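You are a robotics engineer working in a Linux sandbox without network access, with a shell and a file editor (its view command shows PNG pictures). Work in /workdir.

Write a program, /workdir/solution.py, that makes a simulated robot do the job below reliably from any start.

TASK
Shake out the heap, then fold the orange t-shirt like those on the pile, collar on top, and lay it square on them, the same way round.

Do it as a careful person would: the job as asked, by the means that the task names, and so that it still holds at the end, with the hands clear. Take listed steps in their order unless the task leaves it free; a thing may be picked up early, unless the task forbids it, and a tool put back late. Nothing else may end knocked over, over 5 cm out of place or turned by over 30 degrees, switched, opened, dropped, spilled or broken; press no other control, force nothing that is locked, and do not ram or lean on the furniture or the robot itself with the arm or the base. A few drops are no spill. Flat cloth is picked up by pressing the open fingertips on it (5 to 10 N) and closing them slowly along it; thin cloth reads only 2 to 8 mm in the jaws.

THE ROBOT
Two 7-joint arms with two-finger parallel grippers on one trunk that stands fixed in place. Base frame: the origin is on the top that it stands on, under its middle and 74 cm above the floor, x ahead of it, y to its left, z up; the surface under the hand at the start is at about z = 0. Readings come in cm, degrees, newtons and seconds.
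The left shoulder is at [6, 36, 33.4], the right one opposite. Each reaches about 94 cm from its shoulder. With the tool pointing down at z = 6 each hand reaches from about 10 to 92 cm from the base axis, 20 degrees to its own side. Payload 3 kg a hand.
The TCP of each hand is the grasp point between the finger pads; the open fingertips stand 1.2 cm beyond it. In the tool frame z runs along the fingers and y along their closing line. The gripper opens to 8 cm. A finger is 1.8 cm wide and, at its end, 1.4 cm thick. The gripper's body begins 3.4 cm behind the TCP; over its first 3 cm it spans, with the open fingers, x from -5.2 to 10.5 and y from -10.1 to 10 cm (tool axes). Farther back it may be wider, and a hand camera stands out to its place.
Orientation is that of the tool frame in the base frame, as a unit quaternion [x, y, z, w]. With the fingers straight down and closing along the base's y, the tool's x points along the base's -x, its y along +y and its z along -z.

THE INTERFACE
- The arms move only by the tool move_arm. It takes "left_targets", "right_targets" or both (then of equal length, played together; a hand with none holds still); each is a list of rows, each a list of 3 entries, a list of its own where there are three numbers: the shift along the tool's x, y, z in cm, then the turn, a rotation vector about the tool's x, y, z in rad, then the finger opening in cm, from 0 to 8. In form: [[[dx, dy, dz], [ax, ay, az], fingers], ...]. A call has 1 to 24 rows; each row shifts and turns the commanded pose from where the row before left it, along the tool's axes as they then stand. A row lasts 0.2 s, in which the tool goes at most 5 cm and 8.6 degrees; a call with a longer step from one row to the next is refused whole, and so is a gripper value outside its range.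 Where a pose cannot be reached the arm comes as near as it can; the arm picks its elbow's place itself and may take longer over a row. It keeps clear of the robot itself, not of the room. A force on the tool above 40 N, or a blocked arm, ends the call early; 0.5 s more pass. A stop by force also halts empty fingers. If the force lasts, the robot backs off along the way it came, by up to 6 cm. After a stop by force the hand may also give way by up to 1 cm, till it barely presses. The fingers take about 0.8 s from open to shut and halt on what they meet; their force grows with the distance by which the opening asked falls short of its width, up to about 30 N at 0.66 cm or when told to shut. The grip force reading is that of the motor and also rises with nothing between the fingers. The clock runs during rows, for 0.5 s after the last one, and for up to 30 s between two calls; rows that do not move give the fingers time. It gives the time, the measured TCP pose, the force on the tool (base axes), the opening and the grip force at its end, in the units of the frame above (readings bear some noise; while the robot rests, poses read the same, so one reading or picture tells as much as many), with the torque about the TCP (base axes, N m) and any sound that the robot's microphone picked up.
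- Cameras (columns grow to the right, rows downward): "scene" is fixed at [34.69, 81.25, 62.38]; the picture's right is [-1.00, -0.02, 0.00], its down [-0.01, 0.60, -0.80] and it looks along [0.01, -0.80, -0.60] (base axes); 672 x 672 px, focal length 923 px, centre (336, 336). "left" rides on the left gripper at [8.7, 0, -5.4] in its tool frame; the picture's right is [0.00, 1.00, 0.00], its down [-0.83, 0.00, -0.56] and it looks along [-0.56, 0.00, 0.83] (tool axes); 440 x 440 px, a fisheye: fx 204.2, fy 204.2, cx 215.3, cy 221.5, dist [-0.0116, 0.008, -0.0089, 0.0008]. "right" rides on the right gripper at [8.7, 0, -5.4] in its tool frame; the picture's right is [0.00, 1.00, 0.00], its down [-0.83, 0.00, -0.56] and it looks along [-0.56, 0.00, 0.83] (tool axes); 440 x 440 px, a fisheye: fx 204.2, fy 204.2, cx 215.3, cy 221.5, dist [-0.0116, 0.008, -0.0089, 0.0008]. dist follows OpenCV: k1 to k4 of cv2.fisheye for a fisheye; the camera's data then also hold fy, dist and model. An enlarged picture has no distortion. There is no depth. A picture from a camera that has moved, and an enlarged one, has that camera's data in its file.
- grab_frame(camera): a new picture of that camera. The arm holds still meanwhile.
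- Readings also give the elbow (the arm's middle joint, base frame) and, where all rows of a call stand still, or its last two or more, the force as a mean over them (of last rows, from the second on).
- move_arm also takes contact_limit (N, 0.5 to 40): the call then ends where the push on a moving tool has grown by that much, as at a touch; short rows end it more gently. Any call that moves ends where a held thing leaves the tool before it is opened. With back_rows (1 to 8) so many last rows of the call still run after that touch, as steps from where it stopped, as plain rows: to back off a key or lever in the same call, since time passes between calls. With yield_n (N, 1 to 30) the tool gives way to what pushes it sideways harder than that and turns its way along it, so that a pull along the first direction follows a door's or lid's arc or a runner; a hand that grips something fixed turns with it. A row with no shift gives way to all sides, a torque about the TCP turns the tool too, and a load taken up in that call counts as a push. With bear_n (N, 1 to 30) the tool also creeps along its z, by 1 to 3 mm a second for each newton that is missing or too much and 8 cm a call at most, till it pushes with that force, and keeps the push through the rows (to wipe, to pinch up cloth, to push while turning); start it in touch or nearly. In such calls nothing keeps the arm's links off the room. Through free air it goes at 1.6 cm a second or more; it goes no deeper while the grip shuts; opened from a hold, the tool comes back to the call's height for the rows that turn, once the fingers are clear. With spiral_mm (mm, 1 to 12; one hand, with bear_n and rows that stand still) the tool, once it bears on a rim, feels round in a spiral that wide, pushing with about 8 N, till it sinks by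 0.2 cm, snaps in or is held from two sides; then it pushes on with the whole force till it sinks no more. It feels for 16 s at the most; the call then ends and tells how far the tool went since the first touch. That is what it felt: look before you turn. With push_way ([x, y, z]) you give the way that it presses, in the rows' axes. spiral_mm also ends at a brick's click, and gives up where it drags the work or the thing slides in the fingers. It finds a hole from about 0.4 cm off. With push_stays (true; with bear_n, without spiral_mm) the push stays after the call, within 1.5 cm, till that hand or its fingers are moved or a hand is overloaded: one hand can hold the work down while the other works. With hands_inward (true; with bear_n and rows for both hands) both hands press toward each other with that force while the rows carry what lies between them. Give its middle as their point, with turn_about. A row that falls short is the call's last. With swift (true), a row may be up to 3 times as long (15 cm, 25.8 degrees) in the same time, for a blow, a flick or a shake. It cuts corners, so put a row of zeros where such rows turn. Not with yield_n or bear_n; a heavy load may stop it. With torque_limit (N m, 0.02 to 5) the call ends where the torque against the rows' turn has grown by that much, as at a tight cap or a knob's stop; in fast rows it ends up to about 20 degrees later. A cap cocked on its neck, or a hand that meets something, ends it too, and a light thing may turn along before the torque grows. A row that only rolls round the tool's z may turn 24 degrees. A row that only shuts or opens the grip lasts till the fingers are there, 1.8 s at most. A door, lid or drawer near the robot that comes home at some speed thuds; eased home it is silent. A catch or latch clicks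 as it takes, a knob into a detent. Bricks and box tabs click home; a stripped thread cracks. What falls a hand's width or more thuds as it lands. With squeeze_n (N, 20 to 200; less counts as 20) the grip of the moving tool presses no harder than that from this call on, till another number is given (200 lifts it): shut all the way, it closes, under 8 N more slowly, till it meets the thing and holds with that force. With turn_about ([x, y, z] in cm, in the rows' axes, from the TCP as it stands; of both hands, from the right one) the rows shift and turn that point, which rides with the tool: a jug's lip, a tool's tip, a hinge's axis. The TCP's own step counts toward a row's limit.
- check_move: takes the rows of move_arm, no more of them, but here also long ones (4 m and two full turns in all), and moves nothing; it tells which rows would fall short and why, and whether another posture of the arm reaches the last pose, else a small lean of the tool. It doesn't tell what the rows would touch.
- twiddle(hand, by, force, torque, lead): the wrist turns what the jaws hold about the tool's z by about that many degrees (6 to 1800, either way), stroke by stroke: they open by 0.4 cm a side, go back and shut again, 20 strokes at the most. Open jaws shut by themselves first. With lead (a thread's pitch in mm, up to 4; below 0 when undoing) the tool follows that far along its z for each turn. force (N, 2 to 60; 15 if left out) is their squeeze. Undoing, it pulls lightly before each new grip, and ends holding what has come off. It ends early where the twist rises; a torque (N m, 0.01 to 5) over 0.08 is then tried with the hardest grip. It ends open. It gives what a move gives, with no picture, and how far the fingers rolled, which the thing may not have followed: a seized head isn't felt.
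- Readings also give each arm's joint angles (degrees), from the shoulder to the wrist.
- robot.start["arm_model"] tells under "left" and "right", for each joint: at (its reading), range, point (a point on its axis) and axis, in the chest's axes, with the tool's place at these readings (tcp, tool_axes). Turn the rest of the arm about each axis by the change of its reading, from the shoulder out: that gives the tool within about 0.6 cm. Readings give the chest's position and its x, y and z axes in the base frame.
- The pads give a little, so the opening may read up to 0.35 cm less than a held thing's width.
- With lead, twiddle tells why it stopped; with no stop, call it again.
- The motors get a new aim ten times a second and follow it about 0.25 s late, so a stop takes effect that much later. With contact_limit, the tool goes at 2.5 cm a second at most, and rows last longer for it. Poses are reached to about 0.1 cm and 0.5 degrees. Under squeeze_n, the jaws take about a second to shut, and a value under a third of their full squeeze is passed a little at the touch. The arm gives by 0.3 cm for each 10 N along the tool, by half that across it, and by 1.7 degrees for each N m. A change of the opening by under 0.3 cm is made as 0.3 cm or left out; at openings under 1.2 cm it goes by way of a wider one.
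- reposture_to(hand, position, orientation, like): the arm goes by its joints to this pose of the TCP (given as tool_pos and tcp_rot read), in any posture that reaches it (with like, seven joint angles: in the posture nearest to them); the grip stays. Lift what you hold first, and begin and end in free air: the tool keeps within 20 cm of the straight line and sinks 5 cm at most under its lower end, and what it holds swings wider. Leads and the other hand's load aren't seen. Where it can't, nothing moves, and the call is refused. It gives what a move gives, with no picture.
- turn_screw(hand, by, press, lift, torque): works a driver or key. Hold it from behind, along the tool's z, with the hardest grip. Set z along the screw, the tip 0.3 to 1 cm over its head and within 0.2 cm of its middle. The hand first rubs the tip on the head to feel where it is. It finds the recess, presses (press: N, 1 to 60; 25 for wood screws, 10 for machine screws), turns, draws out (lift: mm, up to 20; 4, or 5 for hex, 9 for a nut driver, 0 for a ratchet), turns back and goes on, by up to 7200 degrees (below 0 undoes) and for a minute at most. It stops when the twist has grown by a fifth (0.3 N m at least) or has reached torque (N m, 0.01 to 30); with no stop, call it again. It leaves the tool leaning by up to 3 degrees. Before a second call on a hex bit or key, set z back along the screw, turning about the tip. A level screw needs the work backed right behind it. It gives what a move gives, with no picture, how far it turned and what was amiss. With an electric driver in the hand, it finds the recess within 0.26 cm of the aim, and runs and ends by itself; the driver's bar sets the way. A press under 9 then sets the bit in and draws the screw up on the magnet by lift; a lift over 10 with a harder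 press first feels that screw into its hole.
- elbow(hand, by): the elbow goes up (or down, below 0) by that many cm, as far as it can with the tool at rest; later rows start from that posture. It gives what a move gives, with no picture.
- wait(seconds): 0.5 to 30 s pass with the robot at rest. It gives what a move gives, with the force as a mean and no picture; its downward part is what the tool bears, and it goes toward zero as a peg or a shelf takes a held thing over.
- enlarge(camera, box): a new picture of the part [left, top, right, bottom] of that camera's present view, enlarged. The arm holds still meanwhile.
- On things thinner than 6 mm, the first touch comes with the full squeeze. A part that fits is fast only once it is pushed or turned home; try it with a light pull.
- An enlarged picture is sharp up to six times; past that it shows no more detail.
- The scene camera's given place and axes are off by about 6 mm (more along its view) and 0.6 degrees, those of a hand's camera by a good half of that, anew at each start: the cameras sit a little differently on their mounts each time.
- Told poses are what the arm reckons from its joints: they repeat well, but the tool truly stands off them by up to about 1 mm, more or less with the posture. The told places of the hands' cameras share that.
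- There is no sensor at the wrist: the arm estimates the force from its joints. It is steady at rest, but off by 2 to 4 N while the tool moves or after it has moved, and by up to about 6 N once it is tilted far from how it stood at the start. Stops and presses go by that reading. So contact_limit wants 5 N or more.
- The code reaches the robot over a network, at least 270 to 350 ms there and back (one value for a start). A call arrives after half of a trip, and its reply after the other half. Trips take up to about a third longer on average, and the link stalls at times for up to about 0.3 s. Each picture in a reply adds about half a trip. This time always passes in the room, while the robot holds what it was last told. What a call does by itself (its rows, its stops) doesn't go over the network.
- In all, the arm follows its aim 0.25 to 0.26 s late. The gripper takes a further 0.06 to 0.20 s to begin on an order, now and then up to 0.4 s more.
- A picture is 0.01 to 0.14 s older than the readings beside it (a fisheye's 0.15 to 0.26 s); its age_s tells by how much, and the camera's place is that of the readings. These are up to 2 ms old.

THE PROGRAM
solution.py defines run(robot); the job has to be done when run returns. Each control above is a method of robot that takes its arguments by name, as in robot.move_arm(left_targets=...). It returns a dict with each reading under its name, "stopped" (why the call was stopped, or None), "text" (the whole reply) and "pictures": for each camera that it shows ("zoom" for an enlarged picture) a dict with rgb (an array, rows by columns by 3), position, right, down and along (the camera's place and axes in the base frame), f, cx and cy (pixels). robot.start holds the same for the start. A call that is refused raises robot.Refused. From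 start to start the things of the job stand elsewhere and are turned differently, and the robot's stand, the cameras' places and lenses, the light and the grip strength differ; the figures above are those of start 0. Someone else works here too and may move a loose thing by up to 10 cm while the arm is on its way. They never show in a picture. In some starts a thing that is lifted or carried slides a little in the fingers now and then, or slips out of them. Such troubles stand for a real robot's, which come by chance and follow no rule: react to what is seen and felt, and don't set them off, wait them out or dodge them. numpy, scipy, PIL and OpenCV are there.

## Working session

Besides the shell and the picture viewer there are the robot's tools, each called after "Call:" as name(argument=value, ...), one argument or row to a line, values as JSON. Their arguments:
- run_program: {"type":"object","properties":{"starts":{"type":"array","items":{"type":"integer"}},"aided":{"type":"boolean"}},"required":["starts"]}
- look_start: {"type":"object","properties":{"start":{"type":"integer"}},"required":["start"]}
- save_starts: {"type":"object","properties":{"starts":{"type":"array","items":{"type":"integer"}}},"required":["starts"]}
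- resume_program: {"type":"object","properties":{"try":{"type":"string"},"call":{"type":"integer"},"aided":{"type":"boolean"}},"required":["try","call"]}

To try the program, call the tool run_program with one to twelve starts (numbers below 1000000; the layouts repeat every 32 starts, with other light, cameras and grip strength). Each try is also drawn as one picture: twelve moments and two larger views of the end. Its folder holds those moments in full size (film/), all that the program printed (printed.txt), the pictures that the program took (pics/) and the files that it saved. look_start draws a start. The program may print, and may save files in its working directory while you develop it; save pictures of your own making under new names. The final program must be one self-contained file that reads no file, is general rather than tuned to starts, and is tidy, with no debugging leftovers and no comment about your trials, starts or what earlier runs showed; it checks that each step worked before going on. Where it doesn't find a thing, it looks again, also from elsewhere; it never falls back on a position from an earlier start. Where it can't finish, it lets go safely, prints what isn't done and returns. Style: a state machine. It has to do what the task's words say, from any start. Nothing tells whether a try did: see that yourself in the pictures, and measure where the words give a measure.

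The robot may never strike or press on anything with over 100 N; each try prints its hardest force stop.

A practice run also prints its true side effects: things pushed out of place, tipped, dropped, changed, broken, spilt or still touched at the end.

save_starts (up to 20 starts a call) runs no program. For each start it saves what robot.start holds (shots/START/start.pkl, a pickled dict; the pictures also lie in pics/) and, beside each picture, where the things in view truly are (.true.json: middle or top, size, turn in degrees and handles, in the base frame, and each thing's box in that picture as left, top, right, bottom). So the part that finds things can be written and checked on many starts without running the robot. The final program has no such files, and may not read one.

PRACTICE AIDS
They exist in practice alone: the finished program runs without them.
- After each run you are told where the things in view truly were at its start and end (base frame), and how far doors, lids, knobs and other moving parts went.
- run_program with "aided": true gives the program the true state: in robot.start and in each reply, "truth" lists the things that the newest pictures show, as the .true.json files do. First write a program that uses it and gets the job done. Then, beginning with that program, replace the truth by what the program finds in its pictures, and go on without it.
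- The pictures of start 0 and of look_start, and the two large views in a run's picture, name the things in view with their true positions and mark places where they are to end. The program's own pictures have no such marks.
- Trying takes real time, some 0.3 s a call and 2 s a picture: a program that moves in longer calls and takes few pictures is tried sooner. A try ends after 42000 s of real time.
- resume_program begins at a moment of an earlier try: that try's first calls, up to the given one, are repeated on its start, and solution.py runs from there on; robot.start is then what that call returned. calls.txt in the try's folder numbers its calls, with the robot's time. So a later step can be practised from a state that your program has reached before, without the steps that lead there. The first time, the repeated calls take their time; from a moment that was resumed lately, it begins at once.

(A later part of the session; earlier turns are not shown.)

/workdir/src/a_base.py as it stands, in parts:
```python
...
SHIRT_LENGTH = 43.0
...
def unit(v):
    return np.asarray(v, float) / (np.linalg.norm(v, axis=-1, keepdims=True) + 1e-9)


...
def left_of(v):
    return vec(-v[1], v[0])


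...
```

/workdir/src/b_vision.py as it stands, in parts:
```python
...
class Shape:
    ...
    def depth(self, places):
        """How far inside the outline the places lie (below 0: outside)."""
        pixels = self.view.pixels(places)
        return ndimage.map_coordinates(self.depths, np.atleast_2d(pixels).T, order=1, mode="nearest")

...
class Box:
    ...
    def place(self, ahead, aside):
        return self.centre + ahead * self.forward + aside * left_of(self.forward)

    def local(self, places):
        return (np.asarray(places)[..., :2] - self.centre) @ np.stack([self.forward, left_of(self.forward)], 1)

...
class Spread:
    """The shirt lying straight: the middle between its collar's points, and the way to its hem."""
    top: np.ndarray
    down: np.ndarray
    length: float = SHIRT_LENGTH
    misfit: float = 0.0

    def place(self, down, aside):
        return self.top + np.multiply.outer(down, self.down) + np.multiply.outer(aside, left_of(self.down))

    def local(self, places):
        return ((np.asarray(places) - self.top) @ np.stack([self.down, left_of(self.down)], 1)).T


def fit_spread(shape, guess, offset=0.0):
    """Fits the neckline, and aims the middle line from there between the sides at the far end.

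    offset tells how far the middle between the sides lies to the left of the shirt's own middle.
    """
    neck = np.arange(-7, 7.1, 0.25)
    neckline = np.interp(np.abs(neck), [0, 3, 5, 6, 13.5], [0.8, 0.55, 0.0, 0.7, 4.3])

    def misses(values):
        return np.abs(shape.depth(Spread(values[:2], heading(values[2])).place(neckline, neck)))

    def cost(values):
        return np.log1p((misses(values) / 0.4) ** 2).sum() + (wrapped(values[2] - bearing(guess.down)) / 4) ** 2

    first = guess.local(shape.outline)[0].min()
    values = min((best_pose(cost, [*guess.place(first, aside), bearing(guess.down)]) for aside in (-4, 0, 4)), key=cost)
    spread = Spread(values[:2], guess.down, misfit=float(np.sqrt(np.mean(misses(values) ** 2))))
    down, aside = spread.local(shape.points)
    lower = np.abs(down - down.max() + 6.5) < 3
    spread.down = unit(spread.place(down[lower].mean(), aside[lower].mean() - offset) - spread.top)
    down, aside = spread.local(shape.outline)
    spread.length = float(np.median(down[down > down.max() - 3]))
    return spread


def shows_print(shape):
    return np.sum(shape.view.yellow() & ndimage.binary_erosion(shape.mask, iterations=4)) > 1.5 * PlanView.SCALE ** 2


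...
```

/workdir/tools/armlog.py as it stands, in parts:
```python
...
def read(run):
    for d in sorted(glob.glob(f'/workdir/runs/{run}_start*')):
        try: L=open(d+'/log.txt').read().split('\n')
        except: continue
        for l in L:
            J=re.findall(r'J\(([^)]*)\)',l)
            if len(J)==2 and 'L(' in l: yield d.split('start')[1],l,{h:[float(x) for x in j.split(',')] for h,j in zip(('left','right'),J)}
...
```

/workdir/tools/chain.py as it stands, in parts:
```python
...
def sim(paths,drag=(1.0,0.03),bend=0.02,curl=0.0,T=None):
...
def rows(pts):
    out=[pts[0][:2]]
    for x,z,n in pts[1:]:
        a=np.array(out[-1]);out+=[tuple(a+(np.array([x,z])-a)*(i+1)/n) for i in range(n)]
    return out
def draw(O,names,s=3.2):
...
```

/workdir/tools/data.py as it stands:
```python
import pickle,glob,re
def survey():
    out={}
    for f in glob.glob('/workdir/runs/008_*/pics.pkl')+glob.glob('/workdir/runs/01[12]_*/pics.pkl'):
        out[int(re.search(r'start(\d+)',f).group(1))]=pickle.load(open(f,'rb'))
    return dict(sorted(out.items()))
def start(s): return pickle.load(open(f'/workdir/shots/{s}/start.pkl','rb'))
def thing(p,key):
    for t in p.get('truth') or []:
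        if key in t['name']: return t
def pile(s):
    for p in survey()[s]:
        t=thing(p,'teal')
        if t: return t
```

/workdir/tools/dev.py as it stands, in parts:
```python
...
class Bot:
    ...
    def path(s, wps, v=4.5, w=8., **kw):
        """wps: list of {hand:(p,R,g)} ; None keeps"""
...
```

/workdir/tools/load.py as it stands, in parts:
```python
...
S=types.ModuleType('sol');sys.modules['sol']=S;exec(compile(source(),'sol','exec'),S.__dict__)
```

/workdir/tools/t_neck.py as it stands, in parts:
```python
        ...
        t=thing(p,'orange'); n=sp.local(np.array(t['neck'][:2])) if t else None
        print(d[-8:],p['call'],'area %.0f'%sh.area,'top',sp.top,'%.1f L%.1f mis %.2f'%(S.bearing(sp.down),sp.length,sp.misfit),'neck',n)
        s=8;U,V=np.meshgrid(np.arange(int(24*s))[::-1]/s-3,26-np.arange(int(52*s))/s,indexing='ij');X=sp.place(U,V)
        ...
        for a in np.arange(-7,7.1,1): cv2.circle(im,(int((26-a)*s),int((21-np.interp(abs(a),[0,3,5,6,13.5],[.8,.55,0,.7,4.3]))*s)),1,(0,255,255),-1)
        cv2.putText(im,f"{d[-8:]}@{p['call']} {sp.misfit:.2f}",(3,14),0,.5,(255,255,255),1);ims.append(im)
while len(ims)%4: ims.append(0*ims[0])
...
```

View /workdir/viz/a.png

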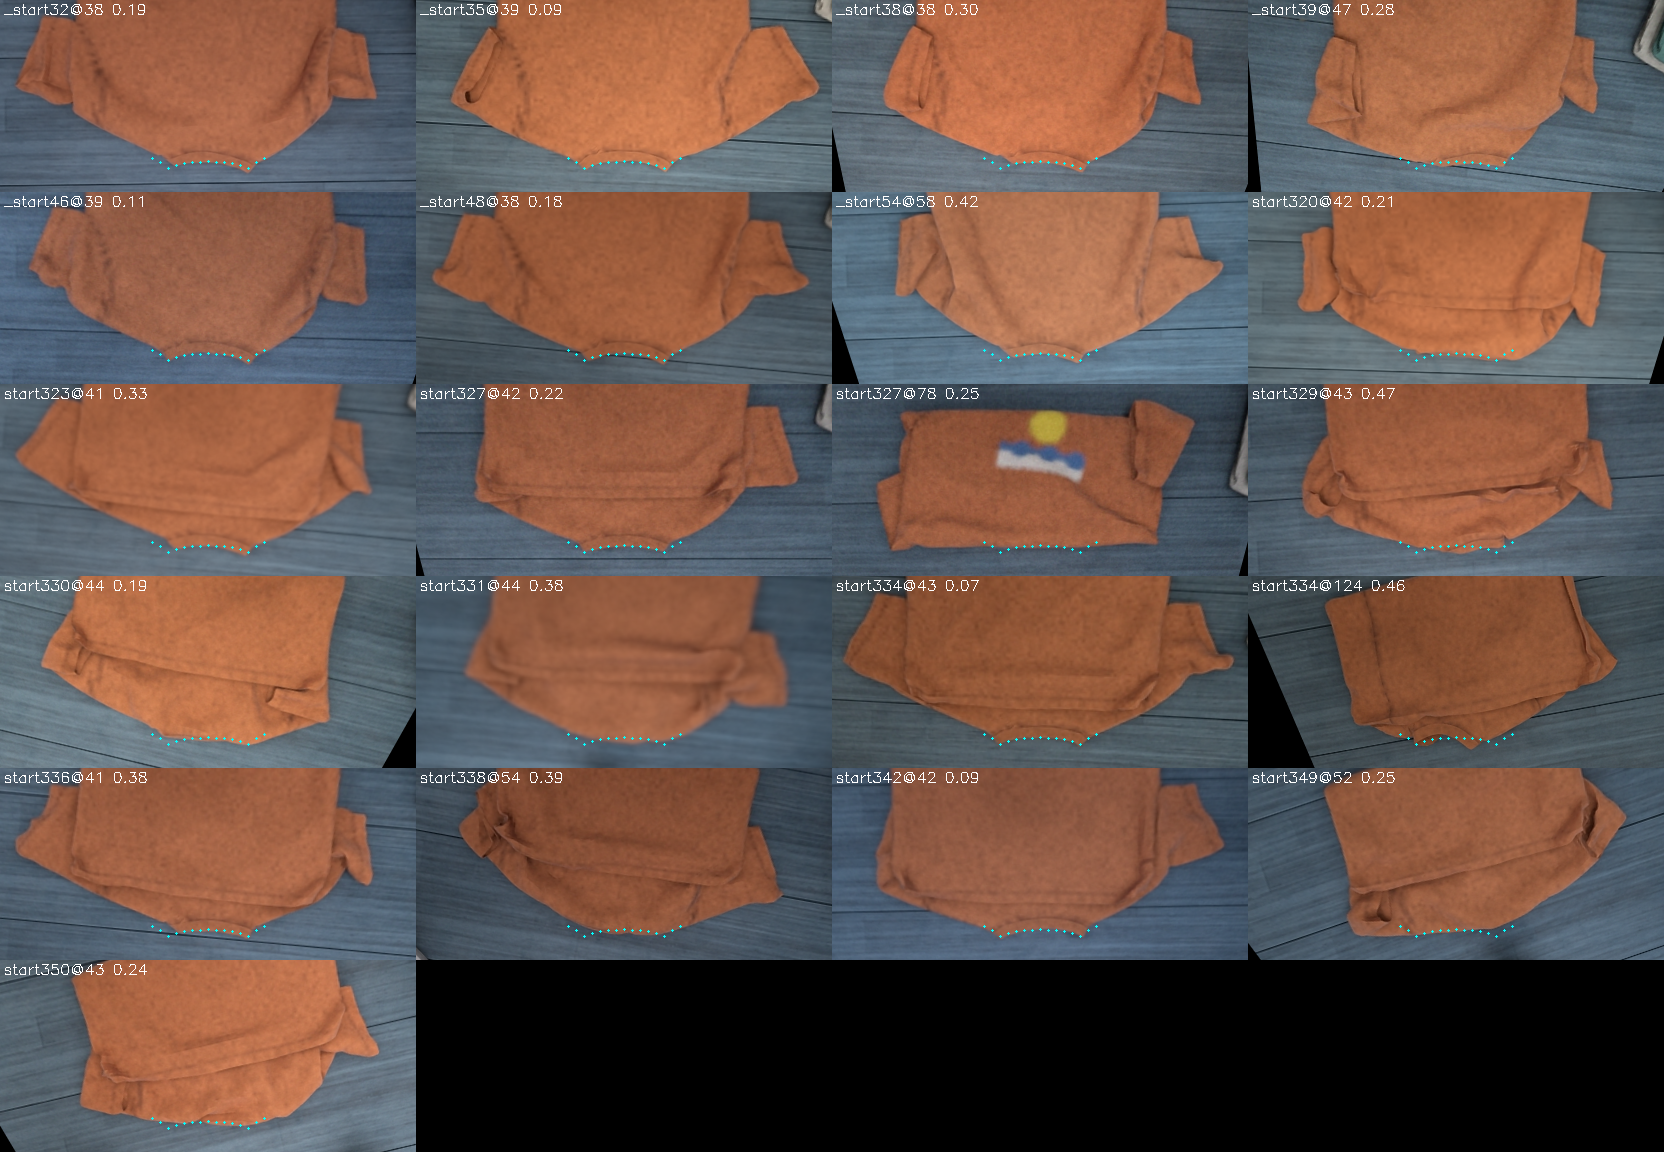

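```bash
cd /workdir; python3 - <<'E'
p='src/b_vision.py'; s=open(p).read()
a=s.index("def fit_spread("); b=s.index("def shows_print")
s=s[:a]+'''def find_collar(shape, down):
    """The middle between the collar's two points: a shallow notch at the top end, between sloping shoulders."""
    hull = cv2.convexHull(shape.outline.astype("f4"))[:, 0].astype(float)
    notches = []
    for a, b in zip(hull, np.roll(hull, -1, axis=0)):
        middle, inward = (a + b) / 2, left_of(unit(b - a))
        notch = -shape.depth(middle)[0]
        shoulders = -shape.depth([middle + 8 * way * unit(b - a) for way in (1, -1)])
        if DEBUG and inward @ down > 0.9 and np.linalg.norm(b - a) > 3: print('   ', np.linalg.norm(b - a).round(1), notch.round(2), shoulders, (inward @ down).round(2))
        if 6.5 < np.linalg.norm(b - a) < 11.5 and inward @ down > 0.9 and 0.25 < notch < 1.8 and shoulders.min() > 0.7:
            notches.append((notch, middle))
    return max(notches, key=lambda found: found[0])[1] if notches else None


def fit_spread(shape, guess, offset=0.0):
    """Finds the collar, and aims the middle line from there between the sides at the far end.

    offset tells how far the middle between the sides lies to the left of the shirt's own middle.
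    """
    collar = find_collar(shape, guess.down)
    down, aside = guess.local(shape.points)
    top = guess.place(down.min(), aside[down < down.min() + 3].mean()) if collar is None else collar
    lower = np.abs(down - down.max() + 6.5) < 3
    spread = Spread(top, unit(guess.place(down[lower].mean(), aside[lower].mean() - offset) - top), 0.0, collar is not None)
    down, aside = spread.local(shape.outline)
    return replace(spread, length=float(np.median(down[down > down.max() - 3])))


'''+s[b:]
s=s.replace("    length: float = SHIRT_LENGTH\n    misfit: float = 0.0\n","    length: float = SHIRT_LENGTH\n    collar_shows: bool = False\n")
open(p,'w').write(s)
p='tools/t_neck.py'; s=open(p).read()
s=s.replace("ims=[]","ims=[];S.DEBUG=1").replace("sp.misfit:.2f","sp.collar_shows").replace("mis %.2f","collar %s").replace("sp.misfit","sp.collar_shows")
open(p,'w').write(s)
E
cd tools; python3 t_neck.py 021 023
```

```text
    8.6 0.63 [2.1 1.3] 1.0
_start32 38 area 1290 top [18.8  0.1] 0.1 L40.0 collar True neck [1.  0.7]
    12.2 0.05 [1.1 0.2] 0.94
    9.7 0.87 [1.7 1.4] 1.0
_start35 39 area 1249 top [23.9 -2.1] 3.5 L38.0 collar True neck [-0.3 -0.1]
    5.2 -0.0 [1.7 0.1] 0.95
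    7.9 0.48 [2.5 0.9] 1.0
_start38 38 area 1205 top [22.4 -3. ] 4.8 L39.4 collar True neck [-0.3 -0.1]
    6.2 0.17 [3.  0.5] 0.99
    3.5 0.01 [0.5 5. ] 0.96
    3.2 -0.03 [0.7 0.4] 0.99
    3.5 -0.06 [0.9 0.8] 1.0
_start39 47 area 1200 top [16.8  2.2] 0.3 L40.0 collar False neck [ 0.8 -5.8]
    9.9 0.96 [1.7 1.6] 1.0
_start46 39 area 1181 top [24.6 10.3] 2.1 L38.1 collar True neck [0.2 0.4]
    9.6 0.15 [0.  0.1] 0.93
    8.4 0.11 [2.1 0.1] 0.94
    8.9 0.85 [1.9 1.5] 1.0
_start48 38 area 1293 top [21.9  8.8] 5.9 L39.8 collar True neck [0.6 0.2]
    8.1 0.15 [0.1 2.5] 0.9
    7.6 0.66 [2.3 1.7] 0.99
_start54 58 area 1172 top [24.4  0.8] -1.2 L39.3 collar True neck [0.2 0.6]
    12.8 0.43 [0.1 0.8] 0.95
    8.4 0.15 [0.3 0.8] 1.0
start320 42 area 751 top [19.2 -0.4] 6.0 L24.0 collar False neck [0.2 0.9]
    10.7 0.17 [1.1 0.1] 0.94
    8.3 0.45 [2.1 1.5] 1.0
start323 41 area 767 top [23.6 -2.7] 6.4 L23.4 collar True neck [0.3 0.8]
    14.1 -0.02 [0.3 0.1] 0.91
    8.7 0.41 [1.7 1.5] 1.0
start327 42 area 788 top [18.   1.4] 0.5 L24.4 collar True neck [ 0.7 -0.4]
    22.0 0.25 [0.1 0.4] 1.0
    9.1 0.08 [2.7 0.2] 1.0
start327 78 area 594 top [26.7  3.6] -11.5 L19.7 collar False neck [ 7.  -4.7]
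    14.6 1.12 [0.2 0.2] 0.96
    4.0 0.37 [0.2 4.3] 0.93
    4.5 -0.02 [0.4 0.6] 0.94
    4.4 0.19 [1.9 1.5] 1.0
start329 43 area 744 top [15.2 -0.4] -1.5 L23.8 collar False neck [-0.  -0.7]
    8.5 -0.02 [1.1 0.9] 0.99
    3.7 0.02 [0.3 5.4] 0.94
    9.4 0.04 [1.1 0.1] 0.97
start330 44 area 759 top [15.7  0.3] 2.1 L24.8 collar False neck [ 0.8 -0.9]
    13.2 1.7 [ 0.8 -0. ] 0.92
    5.2 -0.01 [0.6 0.6] 0.94
    3.1 0.12 [1.8 1.2] 0.99
start331 44 area 773 top [11.5 -2. ] 1.4 L24.5 collar False neck [0.1 1.5]
    8.0 0.22 [0.2 1.4] 0.92
    11.1 0.18 [1.3 0. ] 0.92
    9.9 0.61 [1.5 1.7] 1.0
start334 43 area 826 top [23.4  8.7] 2.8 L23.4 collar True neck [0.2 0. ]
    3.7 0.0 [0.4 3. ] 0.96
    12.4 0.27 [ 0.1 -0.1] 0.95
    6.2 1.24 [2.2 1.2] 0.97
start334 124 area 615 top [25.  11.7] -2.0 L22.3 collar False neck [ 2.9 -1.1]
    8.7 0.06 [0.  2.2] 0.93
    9.4 0.1 [1.1 0. ] 0.95
    7.7 0.35 [2.4 1.3] 1.0
start336 41 area 786 top [22.7  9.7] 7.1 L23.9 collar True neck [0.1 0.3]
    4.0 0.04 [1.  0.8] 0.93
    3.0 0.13 [1.3 1.6] 0.99
start338 54 area 764 top [14.3  4.6] 4.0 L24.4 collar False neck [0.7 2.9]
    12.2 0.06 [0.8 0.1] 0.93
    10.0 0.78 [1.7 1.3] 1.0
start342 42 area 805 top [23.8 -1.4] -0.7 L23.8 collar True neck [ 0.7 -0.5]
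    5.0 0.11 [0.5 0.8] 0.97
    4.5 -0.04 [0.2 0.2] 0.97
    5.0 0.09 [1.7 0.1] 0.97
start349 52 area 712 top [11.5 -0.9] -0.0 L23.5 collar False neck [ 2.1 -1.5]
    12.8 1.26 [0.9 0.4] 0.93
    4.2 0.13 [0.4 2.1] 0.93
    3.7 -0.04 [0.2 0.4] 0.95
    5.9 0.08 [0.9 0.1] 0.96
    3.3 -0.01 [2.7 1.4] 1.0
start350 43 area 727 top [14.8 11.8] 5.7 L24.6 collar False neck [0.5 2.1]
```

```bash
cd /workdir/tools; cat > /tmp/c.py <<'E'
import sys; sys.path.insert(0,'/workdir/tools')
from chain import *
H=40
VAR={
 'V1':[(18,H+8),(0,H+3,4),(4.4,H+1.5,1),(8.4,H-1,1),(12,H-4.2,1),(33,H-29,7),(33,3,2)],
 'S1':[(18,H+8),(0,H+3,2),(0,H+3,1),(8,H+.5,1),(15,H-5,1),(33,H-29,4),(33,3,2)],
 'S2':[(18,H+8),(0,H+3,2),(0,H+2,1),(6,H-2,1),(12,H-8,1),(33,H-32,4),(33,3,1)],
 'S3':[(20,H+8),(0,H+2,3),(6,H-1,1),(12,H-7,1),(33,H-32,4),(33,3,1)],
 'S4':[(20,H+8),(0,H+2,3),(0,H+1,1),(6,H-3,1),(12,H-9,1),(33,H-33,4),(33,3,1)],
 'V2':[(18,H+8),(0,H+2,4),(4,H,1),(7.5,H-3,1),(33,H-31,8),(33,3,2)],
}
out=[]
for drag,curl in(((.5,.01),0),((1,.03),600),((3,.06),600),((3,.06),-600)):
    out.append(draw(sim([rows(v) for v in VAR.values()],drag,curl=curl),VAR))
cv2.imwrite('/workdir/viz/a.png',np.vstack(out))
E
python3 /tmp/c.py
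```

```text
(no output)
```

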